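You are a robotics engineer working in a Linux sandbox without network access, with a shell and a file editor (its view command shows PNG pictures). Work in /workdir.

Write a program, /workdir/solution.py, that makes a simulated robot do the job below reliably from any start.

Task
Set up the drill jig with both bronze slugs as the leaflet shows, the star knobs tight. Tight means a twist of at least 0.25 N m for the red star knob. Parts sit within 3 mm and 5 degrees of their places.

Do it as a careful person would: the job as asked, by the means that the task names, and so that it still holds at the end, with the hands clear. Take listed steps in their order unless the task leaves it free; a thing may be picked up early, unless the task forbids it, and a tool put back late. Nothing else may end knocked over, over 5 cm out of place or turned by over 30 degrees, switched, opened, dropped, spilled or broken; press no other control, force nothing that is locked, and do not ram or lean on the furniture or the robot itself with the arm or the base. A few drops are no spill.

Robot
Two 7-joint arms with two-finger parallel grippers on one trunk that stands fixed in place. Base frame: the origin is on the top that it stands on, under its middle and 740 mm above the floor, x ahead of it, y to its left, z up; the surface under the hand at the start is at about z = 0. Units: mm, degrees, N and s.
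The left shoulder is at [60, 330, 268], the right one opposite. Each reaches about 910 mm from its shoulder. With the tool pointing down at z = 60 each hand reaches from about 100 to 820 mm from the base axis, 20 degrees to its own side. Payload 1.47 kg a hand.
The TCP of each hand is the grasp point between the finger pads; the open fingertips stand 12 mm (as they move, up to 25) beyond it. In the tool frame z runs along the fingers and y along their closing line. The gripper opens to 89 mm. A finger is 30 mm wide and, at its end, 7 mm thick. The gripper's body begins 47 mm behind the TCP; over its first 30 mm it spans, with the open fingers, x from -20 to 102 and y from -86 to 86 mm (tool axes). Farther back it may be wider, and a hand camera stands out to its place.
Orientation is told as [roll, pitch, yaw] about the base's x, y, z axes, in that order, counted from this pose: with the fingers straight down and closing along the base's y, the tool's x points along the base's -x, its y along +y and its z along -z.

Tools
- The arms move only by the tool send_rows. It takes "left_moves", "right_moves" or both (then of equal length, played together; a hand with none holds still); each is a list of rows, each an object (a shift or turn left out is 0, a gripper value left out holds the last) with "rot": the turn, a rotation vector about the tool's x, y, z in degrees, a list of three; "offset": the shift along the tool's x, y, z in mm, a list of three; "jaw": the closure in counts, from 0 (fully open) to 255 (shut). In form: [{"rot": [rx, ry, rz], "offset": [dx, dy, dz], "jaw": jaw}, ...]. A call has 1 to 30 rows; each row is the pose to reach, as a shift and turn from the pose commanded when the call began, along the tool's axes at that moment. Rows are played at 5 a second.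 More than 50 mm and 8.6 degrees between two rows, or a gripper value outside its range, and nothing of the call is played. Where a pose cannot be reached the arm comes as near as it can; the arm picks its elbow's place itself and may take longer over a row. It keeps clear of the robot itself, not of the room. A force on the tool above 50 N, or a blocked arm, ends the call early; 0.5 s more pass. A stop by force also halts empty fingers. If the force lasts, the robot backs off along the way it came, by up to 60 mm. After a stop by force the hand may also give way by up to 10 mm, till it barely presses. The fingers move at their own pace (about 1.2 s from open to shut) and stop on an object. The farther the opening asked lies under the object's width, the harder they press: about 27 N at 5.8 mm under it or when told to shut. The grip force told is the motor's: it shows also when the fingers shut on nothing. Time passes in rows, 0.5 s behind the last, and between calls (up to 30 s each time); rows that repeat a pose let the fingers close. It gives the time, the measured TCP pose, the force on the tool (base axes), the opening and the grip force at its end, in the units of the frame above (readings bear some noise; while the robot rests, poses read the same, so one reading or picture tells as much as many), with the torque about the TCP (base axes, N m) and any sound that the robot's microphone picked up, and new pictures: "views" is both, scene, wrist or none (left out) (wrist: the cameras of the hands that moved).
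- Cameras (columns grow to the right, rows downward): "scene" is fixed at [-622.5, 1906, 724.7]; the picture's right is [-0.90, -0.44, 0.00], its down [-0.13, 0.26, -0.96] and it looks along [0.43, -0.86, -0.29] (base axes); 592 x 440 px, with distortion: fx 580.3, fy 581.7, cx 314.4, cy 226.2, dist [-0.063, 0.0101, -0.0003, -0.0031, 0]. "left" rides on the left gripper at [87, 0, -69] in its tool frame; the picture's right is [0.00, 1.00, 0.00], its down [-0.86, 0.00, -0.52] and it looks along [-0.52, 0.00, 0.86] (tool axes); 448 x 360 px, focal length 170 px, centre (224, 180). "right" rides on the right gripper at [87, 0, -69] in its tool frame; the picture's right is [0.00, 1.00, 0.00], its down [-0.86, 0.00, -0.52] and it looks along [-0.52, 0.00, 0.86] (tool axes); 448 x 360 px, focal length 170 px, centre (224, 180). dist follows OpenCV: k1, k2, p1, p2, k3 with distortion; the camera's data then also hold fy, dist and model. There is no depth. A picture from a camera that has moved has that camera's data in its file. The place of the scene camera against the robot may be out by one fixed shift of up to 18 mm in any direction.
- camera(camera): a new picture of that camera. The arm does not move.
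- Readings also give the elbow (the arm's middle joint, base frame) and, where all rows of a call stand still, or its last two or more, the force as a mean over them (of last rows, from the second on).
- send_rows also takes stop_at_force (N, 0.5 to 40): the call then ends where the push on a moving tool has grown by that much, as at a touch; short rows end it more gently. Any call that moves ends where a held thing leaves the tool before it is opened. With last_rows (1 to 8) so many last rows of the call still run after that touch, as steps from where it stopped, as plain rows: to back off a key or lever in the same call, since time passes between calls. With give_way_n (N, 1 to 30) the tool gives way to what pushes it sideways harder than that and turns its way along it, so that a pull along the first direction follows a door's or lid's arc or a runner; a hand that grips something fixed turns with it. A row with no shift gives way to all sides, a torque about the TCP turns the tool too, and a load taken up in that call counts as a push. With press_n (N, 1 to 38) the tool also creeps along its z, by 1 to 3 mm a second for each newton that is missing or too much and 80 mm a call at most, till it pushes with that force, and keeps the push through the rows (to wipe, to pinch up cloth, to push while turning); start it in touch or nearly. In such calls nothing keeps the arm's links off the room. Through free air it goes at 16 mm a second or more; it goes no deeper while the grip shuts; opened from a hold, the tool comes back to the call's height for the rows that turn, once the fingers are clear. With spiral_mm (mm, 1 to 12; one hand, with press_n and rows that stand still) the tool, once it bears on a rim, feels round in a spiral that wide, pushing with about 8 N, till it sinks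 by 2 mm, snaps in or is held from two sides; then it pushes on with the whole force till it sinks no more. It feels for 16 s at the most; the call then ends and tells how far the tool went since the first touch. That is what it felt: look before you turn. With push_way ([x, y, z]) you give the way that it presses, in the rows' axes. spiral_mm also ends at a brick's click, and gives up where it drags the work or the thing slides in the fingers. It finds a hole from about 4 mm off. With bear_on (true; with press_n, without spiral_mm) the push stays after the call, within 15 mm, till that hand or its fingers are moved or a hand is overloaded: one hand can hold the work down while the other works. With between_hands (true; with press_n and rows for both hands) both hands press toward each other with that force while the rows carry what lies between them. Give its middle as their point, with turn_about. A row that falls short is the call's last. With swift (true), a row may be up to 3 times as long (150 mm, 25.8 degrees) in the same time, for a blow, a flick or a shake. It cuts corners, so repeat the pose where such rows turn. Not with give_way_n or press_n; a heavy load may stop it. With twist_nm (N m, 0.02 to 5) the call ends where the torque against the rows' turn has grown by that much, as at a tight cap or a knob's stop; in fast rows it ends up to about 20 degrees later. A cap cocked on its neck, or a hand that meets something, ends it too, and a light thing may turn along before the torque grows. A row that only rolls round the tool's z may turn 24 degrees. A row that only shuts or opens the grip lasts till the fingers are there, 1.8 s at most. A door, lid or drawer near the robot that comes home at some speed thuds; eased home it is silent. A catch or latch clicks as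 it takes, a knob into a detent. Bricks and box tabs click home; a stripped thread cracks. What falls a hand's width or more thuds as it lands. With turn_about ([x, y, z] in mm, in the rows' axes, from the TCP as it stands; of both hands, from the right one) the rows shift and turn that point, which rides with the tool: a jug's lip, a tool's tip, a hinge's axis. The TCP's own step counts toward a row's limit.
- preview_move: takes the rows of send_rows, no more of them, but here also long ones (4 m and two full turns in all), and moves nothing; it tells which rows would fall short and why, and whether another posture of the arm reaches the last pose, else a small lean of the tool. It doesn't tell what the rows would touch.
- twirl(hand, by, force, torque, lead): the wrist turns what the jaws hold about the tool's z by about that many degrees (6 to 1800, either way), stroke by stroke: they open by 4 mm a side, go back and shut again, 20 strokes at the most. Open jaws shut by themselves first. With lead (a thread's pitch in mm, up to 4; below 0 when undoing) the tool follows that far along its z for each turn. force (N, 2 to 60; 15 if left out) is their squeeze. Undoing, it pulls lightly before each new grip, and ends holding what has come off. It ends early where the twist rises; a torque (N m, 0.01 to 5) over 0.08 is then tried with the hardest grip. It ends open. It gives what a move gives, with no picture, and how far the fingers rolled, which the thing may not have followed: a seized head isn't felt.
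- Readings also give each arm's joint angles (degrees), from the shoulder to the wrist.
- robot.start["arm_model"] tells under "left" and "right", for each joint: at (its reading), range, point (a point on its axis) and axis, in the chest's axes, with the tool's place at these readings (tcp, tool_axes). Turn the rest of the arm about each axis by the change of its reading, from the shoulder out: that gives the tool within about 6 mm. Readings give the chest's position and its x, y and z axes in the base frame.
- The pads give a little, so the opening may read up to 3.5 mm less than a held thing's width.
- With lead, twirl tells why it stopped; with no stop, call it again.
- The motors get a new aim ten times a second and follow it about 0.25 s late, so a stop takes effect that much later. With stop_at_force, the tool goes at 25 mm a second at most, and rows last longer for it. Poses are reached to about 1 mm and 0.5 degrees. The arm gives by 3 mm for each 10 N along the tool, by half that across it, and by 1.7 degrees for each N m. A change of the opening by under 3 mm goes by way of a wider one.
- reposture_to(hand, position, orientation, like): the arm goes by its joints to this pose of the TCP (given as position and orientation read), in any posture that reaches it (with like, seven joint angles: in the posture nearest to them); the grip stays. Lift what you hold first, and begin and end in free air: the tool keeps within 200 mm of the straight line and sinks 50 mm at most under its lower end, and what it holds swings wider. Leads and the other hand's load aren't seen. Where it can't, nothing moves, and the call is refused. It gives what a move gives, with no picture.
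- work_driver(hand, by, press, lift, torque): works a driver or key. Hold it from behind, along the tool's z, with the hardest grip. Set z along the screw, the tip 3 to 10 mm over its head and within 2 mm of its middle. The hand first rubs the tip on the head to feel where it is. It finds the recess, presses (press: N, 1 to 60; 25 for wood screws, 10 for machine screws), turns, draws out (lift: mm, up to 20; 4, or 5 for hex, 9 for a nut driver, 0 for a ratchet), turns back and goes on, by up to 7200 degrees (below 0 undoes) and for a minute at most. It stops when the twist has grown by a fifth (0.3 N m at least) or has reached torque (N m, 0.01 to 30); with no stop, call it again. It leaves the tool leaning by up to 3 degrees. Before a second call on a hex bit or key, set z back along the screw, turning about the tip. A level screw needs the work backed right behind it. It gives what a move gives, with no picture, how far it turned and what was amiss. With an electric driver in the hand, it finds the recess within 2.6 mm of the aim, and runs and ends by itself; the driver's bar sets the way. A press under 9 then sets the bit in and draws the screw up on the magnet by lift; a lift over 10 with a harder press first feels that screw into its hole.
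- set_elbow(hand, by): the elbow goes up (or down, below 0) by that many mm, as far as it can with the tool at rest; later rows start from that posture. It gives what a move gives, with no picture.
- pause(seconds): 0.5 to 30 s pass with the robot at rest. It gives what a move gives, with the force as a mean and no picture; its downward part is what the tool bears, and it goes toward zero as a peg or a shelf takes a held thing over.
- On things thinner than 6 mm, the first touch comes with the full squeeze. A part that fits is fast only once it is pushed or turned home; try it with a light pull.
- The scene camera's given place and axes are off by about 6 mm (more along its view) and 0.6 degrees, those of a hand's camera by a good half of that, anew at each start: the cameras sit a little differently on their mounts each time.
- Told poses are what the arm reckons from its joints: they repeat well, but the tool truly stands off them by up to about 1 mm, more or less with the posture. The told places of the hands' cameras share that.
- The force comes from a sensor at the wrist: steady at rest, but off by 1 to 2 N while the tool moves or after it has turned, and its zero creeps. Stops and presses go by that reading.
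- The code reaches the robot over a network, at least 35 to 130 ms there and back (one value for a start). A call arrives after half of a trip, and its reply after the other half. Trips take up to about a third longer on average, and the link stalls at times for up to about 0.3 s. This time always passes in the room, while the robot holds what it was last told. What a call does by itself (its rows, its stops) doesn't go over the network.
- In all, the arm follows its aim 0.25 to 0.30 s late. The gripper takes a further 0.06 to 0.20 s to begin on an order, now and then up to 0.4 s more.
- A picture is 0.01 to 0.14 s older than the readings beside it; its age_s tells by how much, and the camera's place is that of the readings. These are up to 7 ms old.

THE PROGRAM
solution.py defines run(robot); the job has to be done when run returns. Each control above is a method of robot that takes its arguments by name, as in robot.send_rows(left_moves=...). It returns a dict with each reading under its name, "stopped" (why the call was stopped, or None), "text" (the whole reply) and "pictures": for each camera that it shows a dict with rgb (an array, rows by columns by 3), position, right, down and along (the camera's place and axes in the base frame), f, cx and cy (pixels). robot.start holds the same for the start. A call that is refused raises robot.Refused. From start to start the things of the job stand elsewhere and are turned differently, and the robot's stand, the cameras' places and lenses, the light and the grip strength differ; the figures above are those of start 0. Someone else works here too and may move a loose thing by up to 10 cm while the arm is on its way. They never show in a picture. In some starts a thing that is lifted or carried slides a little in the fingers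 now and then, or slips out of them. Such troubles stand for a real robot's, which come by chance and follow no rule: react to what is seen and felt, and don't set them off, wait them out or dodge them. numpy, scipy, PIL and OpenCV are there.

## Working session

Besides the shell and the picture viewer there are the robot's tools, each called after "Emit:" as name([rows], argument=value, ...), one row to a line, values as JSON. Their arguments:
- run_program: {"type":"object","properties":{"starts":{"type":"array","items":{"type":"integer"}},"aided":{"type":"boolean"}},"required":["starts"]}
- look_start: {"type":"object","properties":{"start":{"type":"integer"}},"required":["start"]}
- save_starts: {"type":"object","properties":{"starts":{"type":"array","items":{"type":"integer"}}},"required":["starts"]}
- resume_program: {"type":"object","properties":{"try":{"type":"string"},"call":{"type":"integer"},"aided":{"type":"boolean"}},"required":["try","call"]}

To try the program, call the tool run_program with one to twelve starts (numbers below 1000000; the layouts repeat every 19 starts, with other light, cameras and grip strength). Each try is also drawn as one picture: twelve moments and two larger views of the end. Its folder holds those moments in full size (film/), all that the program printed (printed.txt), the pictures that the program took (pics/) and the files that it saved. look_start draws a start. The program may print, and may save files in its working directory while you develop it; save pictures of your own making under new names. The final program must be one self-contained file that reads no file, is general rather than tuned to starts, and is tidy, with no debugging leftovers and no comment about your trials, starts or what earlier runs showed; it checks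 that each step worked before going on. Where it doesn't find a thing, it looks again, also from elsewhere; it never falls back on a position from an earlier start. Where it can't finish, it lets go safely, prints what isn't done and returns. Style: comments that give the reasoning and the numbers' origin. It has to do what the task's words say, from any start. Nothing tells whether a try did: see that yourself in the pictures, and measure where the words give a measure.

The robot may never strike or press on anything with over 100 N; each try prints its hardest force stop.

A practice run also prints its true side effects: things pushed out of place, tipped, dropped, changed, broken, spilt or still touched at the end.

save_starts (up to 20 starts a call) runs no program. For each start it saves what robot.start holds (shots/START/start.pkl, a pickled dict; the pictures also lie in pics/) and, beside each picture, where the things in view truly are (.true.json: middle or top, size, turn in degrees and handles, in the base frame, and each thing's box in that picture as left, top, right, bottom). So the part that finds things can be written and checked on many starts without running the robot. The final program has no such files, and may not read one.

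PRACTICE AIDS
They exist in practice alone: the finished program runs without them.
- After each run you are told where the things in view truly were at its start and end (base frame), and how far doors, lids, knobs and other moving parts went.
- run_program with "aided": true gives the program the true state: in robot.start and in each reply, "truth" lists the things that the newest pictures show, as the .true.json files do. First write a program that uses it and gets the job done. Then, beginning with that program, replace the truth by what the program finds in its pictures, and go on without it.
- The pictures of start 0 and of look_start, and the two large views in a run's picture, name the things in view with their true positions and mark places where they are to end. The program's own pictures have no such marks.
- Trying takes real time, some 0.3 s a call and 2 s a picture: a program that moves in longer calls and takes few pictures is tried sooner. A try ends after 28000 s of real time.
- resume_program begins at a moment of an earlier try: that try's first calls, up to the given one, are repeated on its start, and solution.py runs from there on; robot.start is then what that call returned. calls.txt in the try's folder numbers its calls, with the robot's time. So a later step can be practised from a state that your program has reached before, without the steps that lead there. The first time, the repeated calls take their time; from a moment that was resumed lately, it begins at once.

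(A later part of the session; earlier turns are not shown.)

```bash
cd /workdir && ls -la . src dev && wc -l src/*.py
```

```text
.:
total 52
drwxr-xr-x  9 agent agent 4096 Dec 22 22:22 .
drwxr-xr-x 22 root  root  4096 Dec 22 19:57 ..
drwxr-xr-x  2 agent agent 4096 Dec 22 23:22 dev
drwxr-xr-x  2 agent agent 4096 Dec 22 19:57 pics
drwxr-xr-x 26 agent agent 4096 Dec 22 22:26 runs
drwxr-xr-x 21 agent agent 4096 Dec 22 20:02 shots
-rw-r--r--  1 agent agent 8972 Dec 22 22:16 solution.py
drwxr-xr-x  2 agent agent 4096 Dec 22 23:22 src
drwxr-xr-x  3 agent agent 4096 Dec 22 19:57 start0
drwxr-xr-x  2 agent agent 4096 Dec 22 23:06 v

dev:
total 232
drwxr-xr-x 2 agent agent   4096 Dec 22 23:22 .
drwxr-xr-x 9 agent agent   4096 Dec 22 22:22 ..
-rw-r--r-- 1 agent agent   4030 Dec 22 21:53 base.py
-rw-r--r-- 1 agent agent  12707 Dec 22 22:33 cal.pkl
-rw-r--r-- 1 agent agent   8972 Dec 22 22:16 collect.py
-rw-r--r-- 1 agent agent   2708 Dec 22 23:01 colstats.py
-rw-r--r-- 1 agent agent   2362 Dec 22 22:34 dims.py
-rw-r--r-- 1 agent agent   2694 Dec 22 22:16 kin.py
-rw-r--r-- 1 agent agent   3320 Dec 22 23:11 lib.py
-rw-r--r-- 1 agent agent   3751 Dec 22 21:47 measure.py
-rw-r--r-- 1 agent agent    361 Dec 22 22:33 mkcache.py
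-rw-r--r-- 1 agent agent   1290 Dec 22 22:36 mktruth.py
-rw-r--r-- 1 agent agent   1022 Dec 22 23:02 ortho.py
-rw-r--r-- 1 agent agent    630 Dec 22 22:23 t_cal.py
-rw-r--r-- 1 agent agent    898 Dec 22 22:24 t_f.py
-rw-r--r-- 1 agent agent   1681 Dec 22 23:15 t_find.py
-rw-r--r-- 1 agent agent   1423 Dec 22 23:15 t_find2.py
-rw-r--r-- 1 agent agent   1843 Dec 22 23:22 t_plan.py
-rw-r--r-- 1 agent agent    861 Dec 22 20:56 tools.py
-rw-r--r-- 1 agent agent 136772 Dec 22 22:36 truth.pkl

src:
total 84
drwxr-xr-x 2 agent agent  4096 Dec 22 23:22 .
drwxr-xr-x 9 agent agent  4096 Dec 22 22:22 ..
-rw-r--r-- 1 agent agent  2922 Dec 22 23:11 10_head.py
-rw-r--r-- 1 agent agent  9573 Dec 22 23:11 20_shapes.py
-rw-r--r-- 1 agent agent 14978 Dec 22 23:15 30_view.py
-rw-r--r-- 1 agent agent  6444 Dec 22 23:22 40_find.py
-rw-r--r-- 1 agent agent  5719 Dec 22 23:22 50_bench.py
-rw-r--r-- 1 agent agent 12991 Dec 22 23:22 60_arm.py
-rw-r--r-- 1 agent agent 10808 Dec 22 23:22 70_plan.py
  103 src/10_head.py
  187 src/20_shapes.py
  287 src/30_view.py
  122 src/40_find.py
  109 src/50_bench.py
  255 src/60_arm.py
  198 src/70_plan.py
 1261 total
```

```bash
cd /workdir && cat src/10_head.py src/20_shapes.py
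```

```text
"""Sets up the drill jig as its leaflet shows.

The leaflet's steps: rest pillars and seat rings, slugs, leaves, drill guides, washers, star knobs.
The program finds the jig, calibrates the hand cameras on it and surveys the bench. For each part
it then looks closely, stands the part up if it has tipped over, picks it, checks it in the hand,
feels it into its place and checks it there. Units are mm, degrees and N.
"""
import itertools

import cv2
import numpy as np
from scipy import ndimage
from scipy.spatial.transform import Rotation

UP = np.array([0., 0., 1.])
TOOL_DOWN = np.diag([-1., 1., -1.])     # the tool's axes at orientation [0, 0, 0]
SIDES = ('left', 'right')


# ---------------------------------------------------------------------------- poses

def turn(vector):
    """Rotation matrix of a rotation vector in degrees."""
    return Rotation.from_rotvec(vector, degrees=True).as_matrix()


def turn_of(R):
    return Rotation.from_matrix(R).as_rotvec(degrees=True)


def tool_axes(orientation):
    return Rotation.from_euler('xyz', orientation, degrees=True).as_matrix() @ TOOL_DOWN


def orientation_of(R):
    return Rotation.from_matrix(R @ TOOL_DOWN).as_euler('xyz', degrees=True)


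def unit(v):
    return v / (np.linalg.norm(v, axis=-1, keepdims=True) + 1e-12)


def angle_between(a, b):
    return np.degrees(np.arccos(np.clip(unit(a) @ unit(b), -1, 1)))


def heading(v):
    return np.degrees(np.arctan2(v[..., 1], v[..., 0]))


def level(degrees):
    """The level unit vector with this heading."""
    return np.array([np.cos(np.radians(degrees)), np.sin(np.radians(degrees)), 0.])


class Pose:
    """A position p and axes R (as columns)."""

    def __init__(self, p, R=np.eye(3)):
        self.p, self.R = np.array(p, float), np.array(R, float)

    def __matmul__(self, other):
        return Pose(self.outer(other.p), self.R @ other.R)

    def inverse(self):
        return Pose(-self.p @ self.R, self.R.T)

    def outer(self, points):
        return np.asarray(points) @ self.R.T + self.p

    def inner(self, points):
        return (np.asarray(points) - self.p) @ self.R

    def shifted(self, by):
        return Pose(self.p + by, self.R)

    def at_height(self, z):
        return Pose([self.p[0], self.p[1], z], self.R)

    def flattened(self):
        return Pose([*self.p[:2], 0], turn(heading(self.R[:, 0]) * UP))

    def nudged(self, step):
        """Shifted by step[:3] and turned about its own origin by step[3:]."""
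        return Pose(self.p + step[:3], turn(step[3:]) @ self.R)

    def step_to(self, other):
        return np.concatenate([other.p - self.p, turn_of(other.R @ self.R.T)])

    @property
    def axis(self):
        return self.R[:, 2]

    @property
    def tilt(self):
        return angle_between(self.axis, UP)


ORIGIN = Pose([0, 0, 0])


class Trouble(Exception):
    """A step did not go as planned; the job looks again and tries anew."""


# ---------------------------------------------------------------------------- shapes

def circle(radius, x=0., y=0.):
    """Points about 2 mm apart, counter-clockwise."""
    a = np.linspace(0, 2 * np.pi, max(16, int(np.pi * radius)), endpoint=False)
    return np.stack([x + radius * np.cos(a), y + radius * np.sin(a)], 1)


def rectangle(half_x, half_y, x=0., y=0., corner=0.5):
    a = np.radians(np.arange(0, 360, 0.5) + 0.25)
    way = np.stack([np.cos(a), np.sin(a)], 1)
    rim = np.sign(way) * [half_x - corner, half_y - corner] + corner * way
    rim = np.vstack([rim, rim[:1]])
    run = np.concatenate([[0], np.cumsum(np.linalg.norm(np.diff(rim, axis=0), axis=1))])
    at = np.linspace(0, run[-1], int(run[-1] / 2), endpoint=False)
    return np.stack([x + np.interp(at, run, rim[:, 0]), y + np.interp(at, run, rim[:, 1])], 1)


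def star(tip, notch):
    a = np.radians(np.arange(0, 360, 5.))
    radius = (tip + notch) / 2 + (tip - notch) / 2 * np.cos(6 * a)
    return np.stack([radius * np.cos(a), radius * np.sin(a)], 1)


def raised(outline, z):
    return np.column_stack([outline, np.full(len(outline), float(z))])


def raster(xs, ys, z):
    return np.stack(np.meshgrid(xs, ys, [float(z)], indexing='ij'), -1)[:, :, 0]


def rim_edges(outline, z):
    """An outline at height z as edge samples: rows of point and tangent."""
    tangent = unit(np.roll(outline, -1, 0) - np.roll(outline, 1, 0))
    return np.hstack([raised(outline, z), raised(tangent, 0)])


class Shape:
    """A stack of prisms, each (height, outline, [(x, radius) of its bores]), from the bottom up.

    The origin is half way up the axis.
    """

    def __init__(self, name, material, layers):
        self.name, self.material = name, material
        self.height = sum(layer[0] for layer in layers)
        levels = np.cumsum([0] + [layer[0] for layer in layers]) - self.height / 2
        self.layers = [(levels[i], levels[i + 1], outline, bores)
                       for i, (_, outline, bores) in enumerate(layers)]
        self.radius = max(np.linalg.norm(layer[1], axis=1).max() for layer in layers)
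        widest = [layer for layer in self.layers if np.linalg.norm(layer[2], axis=1).max() > self.radius - 0.1]
        self.widest = np.array([widest[0][0], widest[-1][1]])       # the span that fingers grip
        self.reach = np.hypot(self.radius, self.height / 2)
        rims = {}
        for low, high, outline, bores in self.layers:
            for z, rim in itertools.product((low, high), [outline] + [circle(r, x) for x, r in bores]):
                # A rim that two layers share lies in a smooth wall and shows no edge.
                if rims.pop((z, rim.tobytes()), None) is None:
                    rims[z, rim.tobytes()] = rim_edges(rim, z)
        self.rims = np.vstack(list(rims.values()))
        self.skin = np.vstack([raised(outline[::2], z) for low, high, outline, _ in self.layers
                               for z in np.linspace(low, high, 2 + int((high - low) / 6))])

    def contains(self, points, grow=0.):
        x, y, z = np.moveaxis(points, -1, 0)
        radius, bearing = np.hypot(x, y), np.arctan2(y, x)
        inside = np.zeros(x.shape, bool)
        for low, high, outline, bores in self.layers:
            wall = np.interp(bearing, np.arctan2(outline[:, 1], outline[:, 0]),
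                             np.linalg.norm(outline, axis=1), period=2 * np.pi)
            here = (z >= low) & (z <= high) & (radius < wall + grow)
            for at, r in bores:
                here &= np.hypot(x - at, y) > r - grow
            inside |= here
        return inside

    def hides(self, points, eye):
        """Which of these points the shape hides from the eye (all in the shape's frame)."""
        way = unit(eye - points)
        nearest = -np.sum(points * way, 1, keepdims=True)
        first = np.maximum(0.8, nearest - self.reach)
        steps = first + (nearest + self.reach - first).clip(0) * np.linspace(0, 1, 20) ** 1.6
        return self.contains(points[:, None] + steps[..., None] * way[:, None], -0.3).any(1)

    def edges(self, eye):
        """The rims, and the lines where walls curve out of sight, that show from the eye."""
        edges = [self.rims]
        for low, high, outline, _ in self.layers:
            side, ray = np.roll(outline, -1, 0) - outline, eye[:2] - outline
            facing = side[:, 1] * ray[:, 0] - side[:, 0] * ray[:, 1] > 0
            for x, y in outline[facing != np.roll(facing, 1)]:
                edges.append([[x, y, z, 0, 0, 1] for z in np.arange(low + 1.5, high - 0.9, 2)])
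        edges = np.vstack(edges)
        return edges[~self.hides(edges[:, :3], eye)]

    def lowest(self, R):
        """How far the shape reaches below its origin when it is turned by R."""
        return -(self.skin @ R[2]).min()


# The kit's sizes, measured in calibrated close-up pictures and between the fingers.
PILLAR = Shape('rest pillar', 'pale', [(11, circle(4.6), []), (36, circle(9), []), (15, circle(3.7), [])])
RING = Shape('seat ring', 'pale', [(12, circle(21), [(0, 4.5)]), (10, circle(21), [(0, 15.5)])])
SLUG = Shape('slug', 'bronze', [(36, circle(14.7), [])])
LEAF = Shape('jig leaf', 'blue', [(12, rectangle(55, 14, corner=4), [(-37, 6.9), (5, 3.9), (41, 3.9)])])
GUIDE = Shape('drill guide', 'black', [(10.4, circle(6.6), [(0, 5)]), (11.6, circle(10.7), [(0, 5)])])
WASHER = Shape('washer', 'brass', [(5, circle(12), [(0, 4.7)])])
KNOB = Shape('star knob', 'red', [(10.4, circle(8.5), [(0, 3.8)]), (12.6, star(18.6, 15.5), [(0, 3.8)])])
STUD = Shape('stud', 'pale', [(65, circle(4), [])])

# All work is planned in the jig's frame: on the bench under the middle of the jig's base, with x
# away from its yellow label. The base sits in corner stops on the kit board, so the board, its
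# holders and the leaflet behind it have their places in that frame too.
BOARD_TOP, BASE_TOP, STUD_TOP = 8., 28., 93.
STATIONS = (-50., 50.)                  # y of the two clamps
POCKET_X, STUD_X, HOLE_X, LABEL_X = -34., 8., 44., -53.5
LABEL_SIZE = np.array([15., 46.])
BASE_EDGES = np.vstack([rim_edges(outline, BASE_TOP) for outline in (
    [rectangle(65, 100, corner=3), rectangle(*LABEL_SIZE / 2, LABEL_X)]
    + [circle(21.8, POCKET_X, y) for y in STATIONS] + [circle(5.5, HOLE_X, y) for y in STATIONS]
    + [circle(4.9, x, y) for x in (-53, 53) for y in (-88, 88)])])
STUDS = [(STUD, Pose([STUD_X, y, STUD_TOP - STUD.height / 2])) for y in STATIONS]
PEGS = np.array([(-155., y, 15.) for y in (-175, 175)])     # the shoulders that washers are kept on
NESTS = np.array([(-90., y, 20.) for y in (-245, -175, 175, 245)])
HOLDERS = ([(rectangle(4, 23, x, y), 15.) for x in (-15, 55) for y in (-255, 255)]
           + [(circle(11.5, x, y), z) for x, y, z in NESTS] + [(circle(6, x, y), z + 6) for x, y, z in PEGS]
           + [(rectangle(14, 14, x, y), 18.) for x in (-59, 59) for y in (-94, 94)])
LEAFLET_X, LEAFLET_HALF, LEAFLET_TOP = 128., 214., 268.     # it leans back by 30 degrees

# The leaflet's steps in their order, with the x and the height of each part's middle when it is home.
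STEPS = {PILLAR: (HOLE_X, 48.), RING: (POCKET_X, 27.), SLUG: (POCKET_X, 46.), LEAF: (STUD_X - 5, 70.),
         GUIDE: (POCKET_X, 76.6), WASHER: (STUD_X, 78.5), KNOB: (STUD_X, 92.5)}


def home_of(shape, station):
    return Pose([STEPS[shape][0], station, STEPS[shape][1]])


def ground_height(points):
    """The height of the bench, the board or the jig's base under these points."""
    x, y = points[..., 0], points[..., 1]
    return np.select([(np.abs(x) < 65) & (np.abs(y) < 100), (np.abs(x + 40) < 160) & (np.abs(y) < 400)],
                     [BASE_TOP, BOARD_TOP], 0.)


# ---------------------------------------------------------------------------- the gripper

BODY_BACK = 47.                         # from the TCP back to the gripper's body
FINGER_HALF = 15.
# A finger's thickness against the distance from its tip; the linkage flares out behind it.
FINGER_PROFILE = np.array([(0, 7.5), (16, 7.5), (18, 12), (38, 12), (44, 17), (62, 33), (73, 42)])
CAMERA_AT = np.array([87., 0., -69.])


def tip_reach(width):
    """How far the fingertips stand beyond the TCP: each finger swings on a 55 mm link."""
    return np.sqrt(55 ** 2 - (width / 2 - 9) ** 2) - 30


def jaw_for(width):
    return int(round(np.clip(255 * (1 - width / 89), 0, 255)))


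def box_points(x, y, z, step):
    """Points on the faces of a box with these (low, high) spans."""
    axes = [np.linspace(*span, 2 + int((span[1] - span[0]) / step)) for span in (x, y, z)]
    points = np.stack(np.meshgrid(*axes), -1).reshape(-1, 3)
    return points[np.isclose(points[..., None], [x, y, z]).any((1, 2))]


def hand_points(narrow, wide):
    """The hand's skin in the tool's frame, for fingers that move between two openings."""
    tip, parts = tip_reach(narrow), []
    for (front, _), (back, thick) in zip(FINGER_PROFILE, FINGER_PROFILE[1:]):
        finger = box_points((-FINGER_HALF, FINGER_HALF), (narrow / 2, wide / 2 + thick), (tip - back, tip - front),
                            5 if front == 0 else 9)
        parts += [finger, finger * [1, -1, 1]]
    # The body, the camera on its bracket, the housing and the wrist, each with 3 mm to spare.
    half = max(70, wide / 2 + 45)
    parts += [box_points((-23, 23), (-half, half), (-80, 3 - BODY_BACK), 9),
              box_points((23, 105), (-28, 28), (-130, 3 - BODY_BACK), 11),
              box_points((-40, 40), (-58, 58), (-150, -80), 14)]
    parts += [raised(circle(46)[::8], z) for z in range(-290, -150, 25)]
    return np.vstack(parts)
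```

```bash
cd /workdir && cat src/30_view.py src/40_find.py
```

```text
# ---------------------------------------------------------------------------- pictures

# Each material's mean and spread of log red/green, log blue/green and log brightness, counted from
# the kit board's. Measured in hand-camera pictures; so counted, they hold under any colour cast.
TINTS = {'board': ((0, 0, 0), (0.04, 0.025, 0.25)),
         'bench': ((0.28, -0.19, 0.33), (0.025, 0.02, 0.3)),
         'pale': ((0.22, -0.09, 0.3), (0.035, 0.035, 0.45)),
         'black': ((0.17, 0.03, -1.1), (0.1, 0.07, 0.45)),
         'blue': ((-0.12, 0.35, 0), (0.12, 0.08, 0.5)),
         'bronze': ((0.56, -0.48, -0.3), (0.1, 0.11, 0.55)),
         'brass': ((0.32, -0.48, 0.25), (0.05, 0.12, 0.35)),
         'red': ((1.08, -0.1, -0.2), (0.25, 0.07, 0.5))}


def tints(rgb):
    red, green, blue = np.moveaxis(np.log(rgb + 8), -1, 0)
    return np.stack([red - green, blue - green, (red + green + blue) / 3], -1)


def sample(image, pixels):
    pixels = np.asarray(pixels, np.float32)
    grid = pixels.reshape(-1, 1, 2) if pixels.ndim == 2 else pixels.reshape(len(pixels), -1, 2)
    found = cv2.remap(image, grid, None, cv2.INTER_LINEAR, borderMode=cv2.BORDER_REPLICATE)
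    return found.reshape(pixels.shape[:-1] + image.shape[2:])


class View:
    """One picture of a hand camera, with the hand's pose and opening, in the given frame."""

    def __init__(self, picture, frame, hand, width, mount):
        self.rgb = np.asarray(picture['rgb'], np.float32)
        self.f, self.centre = picture['f'], np.array([picture['cx'], picture['cy']])
        axes = np.column_stack([picture['right'], picture['down'], picture['along']])
        self.told = frame.inverse() @ Pose(picture['position'], Rotation.from_matrix(axes).as_matrix())
        self.hand, self.width = hand, width
        self.colours = self.ridges = None
        self.remount(mount)

    def remount(self, mount):
        """Applies the camera's calibration and masks the gripper out of the picture."""
        self.camera = self.told @ mount
        self.clear = np.ones(self.rgb.shape[:2], np.float32)
        tip = tip_reach(self.width)
        for side in (-1, 1):
            for pair in zip(FINGER_PROFILE, FINGER_PROFILE[1:]):
                self.mask([(x, side * (self.width / 2 + y), tip + 1 - back) for back, thick in pair
                           for y in (0, thick + 2) for x in (-FINGER_HALF, FINGER_HALF + 1)])
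        self.clear[305:] = 0            # the gripper's body fills the picture from this row on

    def mask(self, tool_points):
        hull = cv2.convexHull(np.int32(self.project(self.hand.outer(tool_points)).round()))
        cv2.fillConvexPoly(self.clear, hull, 0)

    def project(self, points):
        q = self.camera.inner(points)
        return self.centre + self.f * q[..., :2] / np.maximum(q[..., 2:], 1.)

    def on_plane(self, pixels, z):
        """Where the rays through these pixels meet the level z."""
        flat = (np.asarray(pixels) - self.centre) / self.f
        rays = np.concatenate([flat, np.ones_like(flat[..., :1])], -1) @ self.camera.R.T
        return self.camera.p + rays * (z - self.camera.p[2]) / np.minimum(rays[..., 2:], -1e-3)

    def shows(self, points, border=4):
        """Which points are in the picture and not behind the gripper."""
        pixels, local = self.project(points), self.hand.inner(points)
        inside = ((pixels > border) & (pixels < np.array(self.clear.shape[::-1]) - border - 1)).all(-1)
        between = (np.abs(local[..., 1]) < self.width / 2 - 0.5) & (pixels[..., 1] < 305)
        return inside & (between | (sample(self.clear, pixels) > 0.99))

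    def sort_colours(self, board_tint):
        """Works out, for each pixel, how likely it is to show each material, and an edge."""
        tint = tints(cv2.GaussianBlur(self.rgb, (0, 0), 0.7)) - board_tint
        # The exposure changes from picture to picture; the board and the bench tell by how much.
        levels = [tint[(np.abs(tint[..., :2] - TINTS[ground][0][:2]) < 0.04).all(-1) & (self.clear > 0), 2]
                  - TINTS[ground][0][2] for ground in ('board', 'bench')]
        tint[..., 2] -= np.median(np.concatenate(levels + [[0.]]))
        odds = {name: (1 + (((tint - np.float32(mean)) / np.float32(spread)) ** 2).sum(-1) / 6) ** -4.5
                / np.prod(spread) for name, (mean, spread) in TINTS.items()}
        total = sum(odds.values())
        self.colours = {name: np.float32(odds[name] / total) for name in odds}
        for metal in ('bronze', 'brass'):       # glare washes a metal's colour out
            self.colours[metal] = np.maximum(self.colours[metal], np.float32(0.5) * (self.rgb[..., 0] > 245))
        # Each pixel's edge as a vector at twice its angle, so that both senses of a step look alike.
        layers = np.dstack([self.rgb * 150 / (50 + cv2.blur(self.rgb.mean(2), (7, 7)))[..., None],
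                            40 * (self.colours['board'] + self.colours['bench'])])
        right, down = (cv2.Sobel(layers, cv2.CV_32F, *way) / 4 for way in ((1, 0), (0, 1)))
        doubled = np.dstack([(right ** 2 - down ** 2).sum(2), 2 * (right * down).sum(2)])
        strength = np.sqrt((right ** 2 + down ** 2).sum(2))
        self.ridges = cv2.GaussianBlur(np.float32(unit(doubled) * edge_weight(strength / 1.5)[..., None]), (0, 0), 0.6)

    def mm_per_pixel(self, point):
        return self.camera.inner(point)[2] / self.f

    def find_edges(self, points, tangents, reach):
        """Looks across each expected edge for the strongest step in colour within reach pixels.

        Returns the step's offset in pixels, its strength, and the offset's gradient by the point.
        """
        pixels = self.project(points)
        along = unit(self.project(points + 0.5 * tangents) - pixels)
        across = along[:, ::-1] * [1, -1]
        s = np.arange(-reach - 1, reach + 1.01, 0.5)
        line = pixels[:, None] + s[:, None] * across[:, None]
        profile = sum(sample(self.rgb, line + k * along[:, None]) for k in (-0.8, 0, 0.8)) / 3
        # Steps count relative to the brightness, so that dark parts and shadows yield edges too.
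        step = np.linalg.norm(profile[:, 2:] - profile[:, :-2], axis=2)
        step *= 150 / (50 + profile.mean((1, 2)))[:, None]
        peak = (step[:, 1:-1] >= step[:, 2:]) & (step[:, 1:-1] >= step[:, :-2])
        merit = peak * np.minimum(step[:, 1:-1], 30 + step[:, 1:-1] / 2) * np.exp(-0.5 * (s[2:-2] / reach) ** 2)
        rows, best = np.arange(len(points)), merit.argmax(1)
        a, b, c = (step[rows, best + k] for k in range(3))
        offset = s[best + 2] + 0.5 * np.clip(0.5 * (a - c) / np.minimum(a - 2 * b + c, -1e-6), -1, 1)
        lean = -np.sum(across * (pixels - self.centre), 1) / self.f
        gradient = np.column_stack([across, lean]) @ self.camera.R.T
        return offset, b * peak[rows, best], gradient * self.f / self.camera.inner(points)[:, 2:]


def edge_weight(strength):
    """0 for a step within the pictures' grain, 1 for a clear edge."""
    return np.clip((strength - 6) / 18, 0, 1)


def edge_support(offset, strength):
    return edge_weight(strength) * np.exp(-0.5 * (offset / 0.7) ** 2)


def robust_step(J, offset, weight, reach, stiffness, pull):
    """Least squares for J step = offset, deaf to strays, with springs that ask for step = pull."""
    step = np.zeros(J.shape[1])
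    for _ in range(4):
        w = weight / (1 + ((offset - J @ step) / max(0.45, reach / 3)) ** 2) ** 2
        step = np.linalg.solve(J.T @ (w[:, None] * J) + stiffness, J.T @ (w * offset) + stiffness @ pull)
    return step


def seen_edges(view, shape, pose, others=()):
    edges = shape.edges(pose.inner(view.camera.p))
    points = pose.outer(edges[:, :3])
    seen = view.shows(points)
    for other, at in others:
        seen &= ~other.hides(at.inner(points), at.inner(view.camera.p))
    return edges[seen]


class Fit:
    """A shape's pose, and how well the pictures bear out its edges there."""

    def __init__(self, shape, pose, support):
        self.shape, self.pose = shape, pose
        self.support = support.sum() / max(len(support), 20)
        # Chance alone supports about a third of any outline; what exceeds that is explained.
        self.explained = (support - 0.33).sum()


def fit_pose(shape, pose, views, spread, reaches=(3, 2, 1.5, 1.5), expected=None, others=()):
    """Moves a shape until its edges lie on the pictures' edges.

    spread: how far each of x, y, z and the three turns may plausibly be from the expected pose.
    others: shapes with their poses that may stand in the way.
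    """
    expected, stiffness = expected or pose, np.diag(1 / np.array(spread, float) ** 2)
    support, seen_at = np.zeros(0), None
    for reach in reaches:
        if seen_at is None or np.linalg.norm(seen_at.step_to(pose)) > 3:
            seen_at, edges = pose, [seen_edges(view, shape, pose, others) for view in views]
        rows = []
        for view, local in zip(views, edges):
            if len(local):
                points = pose.outer(local[:, :3])
                offset, strength, gradient = view.find_edges(points, local[:, 3:] @ pose.R.T, reach)
                rows.append(np.column_stack([gradient, np.radians(np.cross(points - pose.p, gradient)),
                                             offset, strength]))
        if not rows:
            break
        rows = np.vstack(rows)
        J, offset, strength = rows[:, :6], rows[:, 6], rows[:, 7]
        step = robust_step(J, offset, edge_weight(strength), reach, stiffness, pose.step_to(expected))
        pose, support = pose.nudged(step), edge_support(offset - J @ step, strength)
    return Fit(shape, pose, support)


def slide_onto_edges(shape, pose, views, shifts, others=()):
    """The pose moved by the one of these shifts that meets most edges, and how many it meets."""
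    met = np.zeros(len(shifts))
    for view in views:
        local = seen_edges(view, shape, pose, others)[::2]
        if len(local):
            points = pose.outer(local[:, :3])
            u, v = unit(view.project(points + 0.5 * local[:, 3:] @ pose.R.T) - view.project(points)).T
            ridges = sample(view.ridges, view.project(points + shifts[:, None]))
            met += (ridges * np.column_stack([v ** 2 - u ** 2, -2 * u * v])).sum((1, 2)) - 0.25 * len(local)
    return pose.shifted(shifts[met.argmax()]), met.max()


def label_poses(view):
    """The jig's frame as each yellow blob of the label's size would have it."""
    red, green, blue = np.moveaxis(cv2.GaussianBlur(view.rgb, (0, 0), 0.8), -1, 0)
    yellow = (green - blue > 0.3 * green + 10) & (green > 0.72 * red) & (red > 0.85 * green)
    yellow = cv2.morphologyEx(np.uint8(yellow & (view.clear > 0)), cv2.MORPH_CLOSE, np.ones((3, 3)))
    poses = []
    for outline in cv2.findContours(yellow, cv2.RETR_EXTERNAL, cv2.CHAIN_APPROX_NONE)[0]:
        points = view.on_plane(outline[:, 0], BASE_TOP)
        middle, size, yaw = cv2.minAreaRect(np.float32(points[:, :2]))
        if view.mm_per_pixel(points[0]) < 4 and (np.abs(np.sort(size) - LABEL_SIZE) < [9, 11]).all():
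            yaw = (yaw + 90 * (size[0] > size[1]) + 90) % 180 - 90      # the label faces the robot
            poses.append(Pose([*middle, 0] - LABEL_X * level(yaw), turn(yaw * UP)))
    return poses


def fit_jig(views, jig, mount, reaches, mount_spread):
    """Fits the jig's frame and the camera's mount to the base's edges in these views."""
    # The jig lies flat on the bench, which the arm places within a millimetre or so.
    stiffness = np.diag(1 / np.array([50, 50, 0.3, 0.03, 0.03, 20] + list(mount_spread)) ** 2)
    support = 0.
    for reach in reaches:
        rows = []
        for view in views:
            view.remount(mount)
            points, tangents = jig.outer(BASE_EDGES[:, :3]), BASE_EDGES[:, 3:] @ jig.R.T
            seen = view.shows(points)
            if seen.sum() < 60:
                continue
            points = points[seen]
            offset, strength, gradient = view.find_edges(points, tangents[seen], reach)
            rows.append(np.column_stack([
                gradient, np.radians(np.cross(points - jig.p, gradient)), -gradient @ view.told.R,
                -np.radians(np.cross(points - view.camera.p, gradient)) @ view.told.R, offset, strength]))
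        if not rows:
            break
        rows = np.vstack(rows)
        J, offset, strength = rows[:, :12], rows[:, 12], rows[:, 13]
        pull = np.concatenate([jig.step_to(jig.flattened()), mount.step_to(ORIGIN)])
        # Neighbouring samples share their errors, so five of them count as one.
        step = robust_step(J, offset, edge_weight(strength) / 5, reach, stiffness, pull)
        jig, mount = jig.nudged(step[:6]), mount.nudged(step[6:])
        support = edge_support(offset - J @ step, strength).mean()
    for view in views:
        view.remount(mount)
    return jig.flattened(), mount, support


def find_jig(views):
    """The jig's frame from uncalibrated views, or None."""
    best, found = 0.45, None
    for view in views:
        for guess in label_poses(view):
            for yaw in (0, -5, 5):
                start = Pose(guess.outer([LABEL_X, 0, 0]), turn(yaw * UP) @ guess.R) @ Pose([-LABEL_X, 0, 0])
                jig, _, support = fit_jig([view], start, ORIGIN, (4, 3, 2, 1.5), [4] * 3 + [0.4] * 3)
                view.remount(ORIGIN)
                if support > best:
                    best, found = support, jig
    return found


def calibrate(views, jig):
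    """The jig's frame and the camera's mount from views taken all round the jig.

    A shift of the camera turns with the hand while the jig stays, which tells the two apart.
    The label's middles give a first estimate, near enough for the edges to lock on.
    """
    J, offsets, label = [], [], jig.outer([LABEL_X, 0, BASE_TOP])
    for view in views:
        for pose in label_poses(view):
            seen = pose.outer([LABEL_X, 0, BASE_TOP])
            if np.linalg.norm(seen - label) < 35:
                ray = seen - view.camera.p
                slide = (np.eye(3) - np.outer(ray, UP) / ray[2])[:2]
                J.append(np.hstack([np.eye(2), -slide @ view.told.R]))
                offsets.append((seen - label)[:2])
    if len(J) < 2:
        return jig, ORIGIN, 0.
    J, offsets = np.vstack(J), np.concatenate(offsets)
    step = np.linalg.solve(J.T @ J + np.diag([0, 0, 0.04, 0.04, 0.04]), J.T @ offsets)
    return fit_jig(views, jig.shifted([*step[:2], 0]), Pose(step[2:]), (5, 4, 3, 2, 1.5, 1.5, 1.5),
                   [4] * 3 + [0.4] * 3)


def board_tint(views, jig):
    """The board's colour in these views; the median ignores whatever lies on it."""
    points = jig.outer([[x, y, BOARD_TOP] for x in range(-180, 110, 10) for y in range(-250, 251, 10)
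                        if x < -85 or abs(y) > 120])
    return np.median(np.vstack([tints(sample(view.rgb, view.project(points)))[view.shows(points)]
                                for view in views]), 0)


# ---------------------------------------------------------------------------- finding parts

CELL = 2.5                              # mm, the grid that is searched


def tipped(tilt, step, headings=360):
    return [turn(h * UP) @ turn([tilt, 0, 0]) for h in range(0, headings, step)]


# The ways in which each part can come to rest. A knob that tips lies on its hub and two lobes.
RESTS = {PILLAR: [tipped(0, 360), tipped(90, 15)],
         RING: [tipped(0, 360), tipped(180, 360), tipped(90, 20)],
         SLUG: [tipped(0, 360), tipped(90, 20, 180)],
         LEAF: [tipped(0, 10), tipped(90, 10)],
         GUIDE: [tipped(0, 360), tipped(180, 360), tipped(90, 24)],
         WASHER: [tipped(0, 360)],
         KNOB: [tipped(0, 20, 60), tipped(180, 20, 60), tipped(57, 24)]}


def widest_level(shape, R):
    """How far above its origin a shape that is turned by R shows its widest, topmost section."""
    if abs(R[2, 2]) < 0.9:
        return 0.
    return (shape.widest[:, None] * UP @ R[2]).max() - 0.5


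def section_filter(shape, R):
    """Answers 1 to the shape's widest section, and less where its colour goes on round it."""
    cells = int((shape.reach + 12) / CELL)
    axis = CELL * np.arange(-cells, cells + 1)
    inside = ndimage.binary_fill_holes(shape.contains(raster(axis, axis, widest_level(shape, R)) @ R))
    gap = ndimage.distance_transform_edt(~inside) * CELL
    around = (gap > 3) & (gap < 10)
    return np.float32(inside / inside.sum() - 0.6 * around / around.sum())


def colour_map(views, material, points):
    """How surely the views agree that this material fills these points; near views count most."""
    total, weights = 0., 0.
    for view in views:
        distance = np.linalg.norm(points - view.camera.p, axis=-1)
        weight = view.shows(points) * np.clip((480 - distance) / 280, 0, 1) ** 2
        total, weights = total + weight * sample(view.colours[material], view.project(points)), weights + weight
    return np.float32(total / np.maximum(weights, 0.15))


def guesses(shape, views, cells, hints):
    """At each hint and each patch of the shape's colour: how well that suits, and the likely poses."""
    answers = []
    for rest in RESTS[shape]:
        height = shape.lowest(rest[0]) + widest_level(shape, rest[0])
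        colour = colour_map(views, shape.material, cells + height * UP)
        answers += [cv2.filter2D(colour, -1, section_filter(shape, R), borderType=cv2.BORDER_CONSTANT) for R in rest]
    best, turns = np.max(answers, 0), sum(RESTS[shape], [])
    peaks = (best > 0.22) & (best == ndimage.maximum_filter(best, 1 + 2 * int(0.7 * shape.radius / CELL)))
    if shape.material == 'pale':
        peaks &= (np.abs(cells[..., :2]) > [75, 110]).any(-1)       # the jig's base is pale all over
    spots = [np.unravel_index(np.linalg.norm(cells[..., :2] - hint[:2], axis=-1).argmin(), best.shape) for hint in hints]
    for i, j in spots + sorted(map(tuple, np.argwhere(peaks)), key=lambda peak: -best[peak]):
        near = np.array([answer[max(i - 2, 0):i + 3, max(j - 2, 0):j + 3].max() for answer in answers])
        yield cells[i, j], max(near.max(), 0.3), [Pose(cells[i, j] + shape.lowest(R) * UP, R)
                                                  for R, suits in zip(turns, near) if suits >= near.max() - 0.3]


def nearest_views(views, point, count):
    views = [view for view in views if view.shows(point[None], 12)[0] and view.camera.inner(point)[2] > 30]
    return sorted(views, key=lambda view: np.linalg.norm(view.camera.p - point))[:count]


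def level_fits(shape, poses, views):
    """Fits of the shape on level ground, from the poses that meet most edges within 13 mm."""
    shifts = raster(*[np.arange(-13, 13.1, 1.3)] * 2, 0).reshape(-1, 3)
    slid = sorted((slide_onto_edges(shape, pose, views, shifts) for pose in poses), key=lambda each: -each[1])
    return [fit_pose(shape, pose, views, [3, 3, 0.4, 0.3, 0.3, 20], (3, 2, 1.5)) for pose, _ in slid[:4]]


def leaning_fit(level_fit, views):
    """Lets the part lean on an edge or a holder, if that explains clearly more."""
    shape, best = level_fit.shape, level_fit
    needed = best.explained + 0.15 * abs(best.explained) + 5
    leans = [np.zeros(3)] + [13 * level(h) for h in range(0, 360, 90) if level_fit.support < 0.8]
    for lean, spin in itertools.product(leans, (0, 180) if shape is LEAF else (0,)):
        start = Pose(level_fit.pose.p + 3 * UP, turn(lean) @ turn(spin * UP) @ level_fit.pose.R)
        fit = fit_pose(shape, start, views, [5, 5, 3, 8, 8, 20], (5, 3, 2, 1.5, 1.5))
        if fit.explained > needed:
            best, needed = fit, fit.explained
    return best


def has_lookalike(shape, pose):
    """Whether the kit itself has something here that could pass for this part."""
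    x, y, _ = pose.p
    return {PILLAR: pose.tilt > 45 and abs(x + 181) < 12 and abs(y) < 70,           # the board's label
            GUIDE: np.linalg.norm(NESTS[:, :2] - (x, y), axis=1).min() < 6,
            WASHER: abs(x - LABEL_X) < 12 and abs(y) < 28}.get(shape, False)


def find_parts(shape, views, low, high, bench, hints=()):
    """The loose parts of this shape between two corners, the surest first; hints are always tried."""
    cells = raster(np.arange(low[0], high[0], CELL), np.arange(low[1], high[1], CELL), 0)
    cells[..., 2] = bench.ground(cells)
    for peg in PEGS if shape is WASHER else ():
        cells[np.linalg.norm(cells[..., :2] - peg[:2], axis=-1) < 18, 2] = peg[2]
    found = []
    free = (guess for guess in guesses(shape, views, cells, hints) if not bench.taken(guess[0]))
    for _, colour, poses in itertools.islice(free, len(hints) + 12):
        near = nearest_views(views, poses[0].p, 4)
        if not near:
            continue
        fits = sorted(level_fits(shape, poses, near), key=lambda fit: -fit.explained)
        if len(near) > 1 and fits[0].support > 0.3:
            fits += [leaning_fit(fit, near) for fit in fits[:2] if fit.explained >= 0.6 * fits[0].explained]
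        fit = max(fits, key=lambda each: each.explained)
        fit.colour = colour
        fit.sureness = fit.support * np.sqrt(colour) * (0.65 if has_lookalike(shape, fit.pose) else 1)
        if not bench.taken(fit.pose.p):
            found.append(fit)
    found.sort(key=lambda fit: -fit.sureness)
    return [fit for i, fit in enumerate(found)
            if all(np.linalg.norm(fit.pose.p - other.pose.p) > shape.radius + 6 for other in found[:i])]
```

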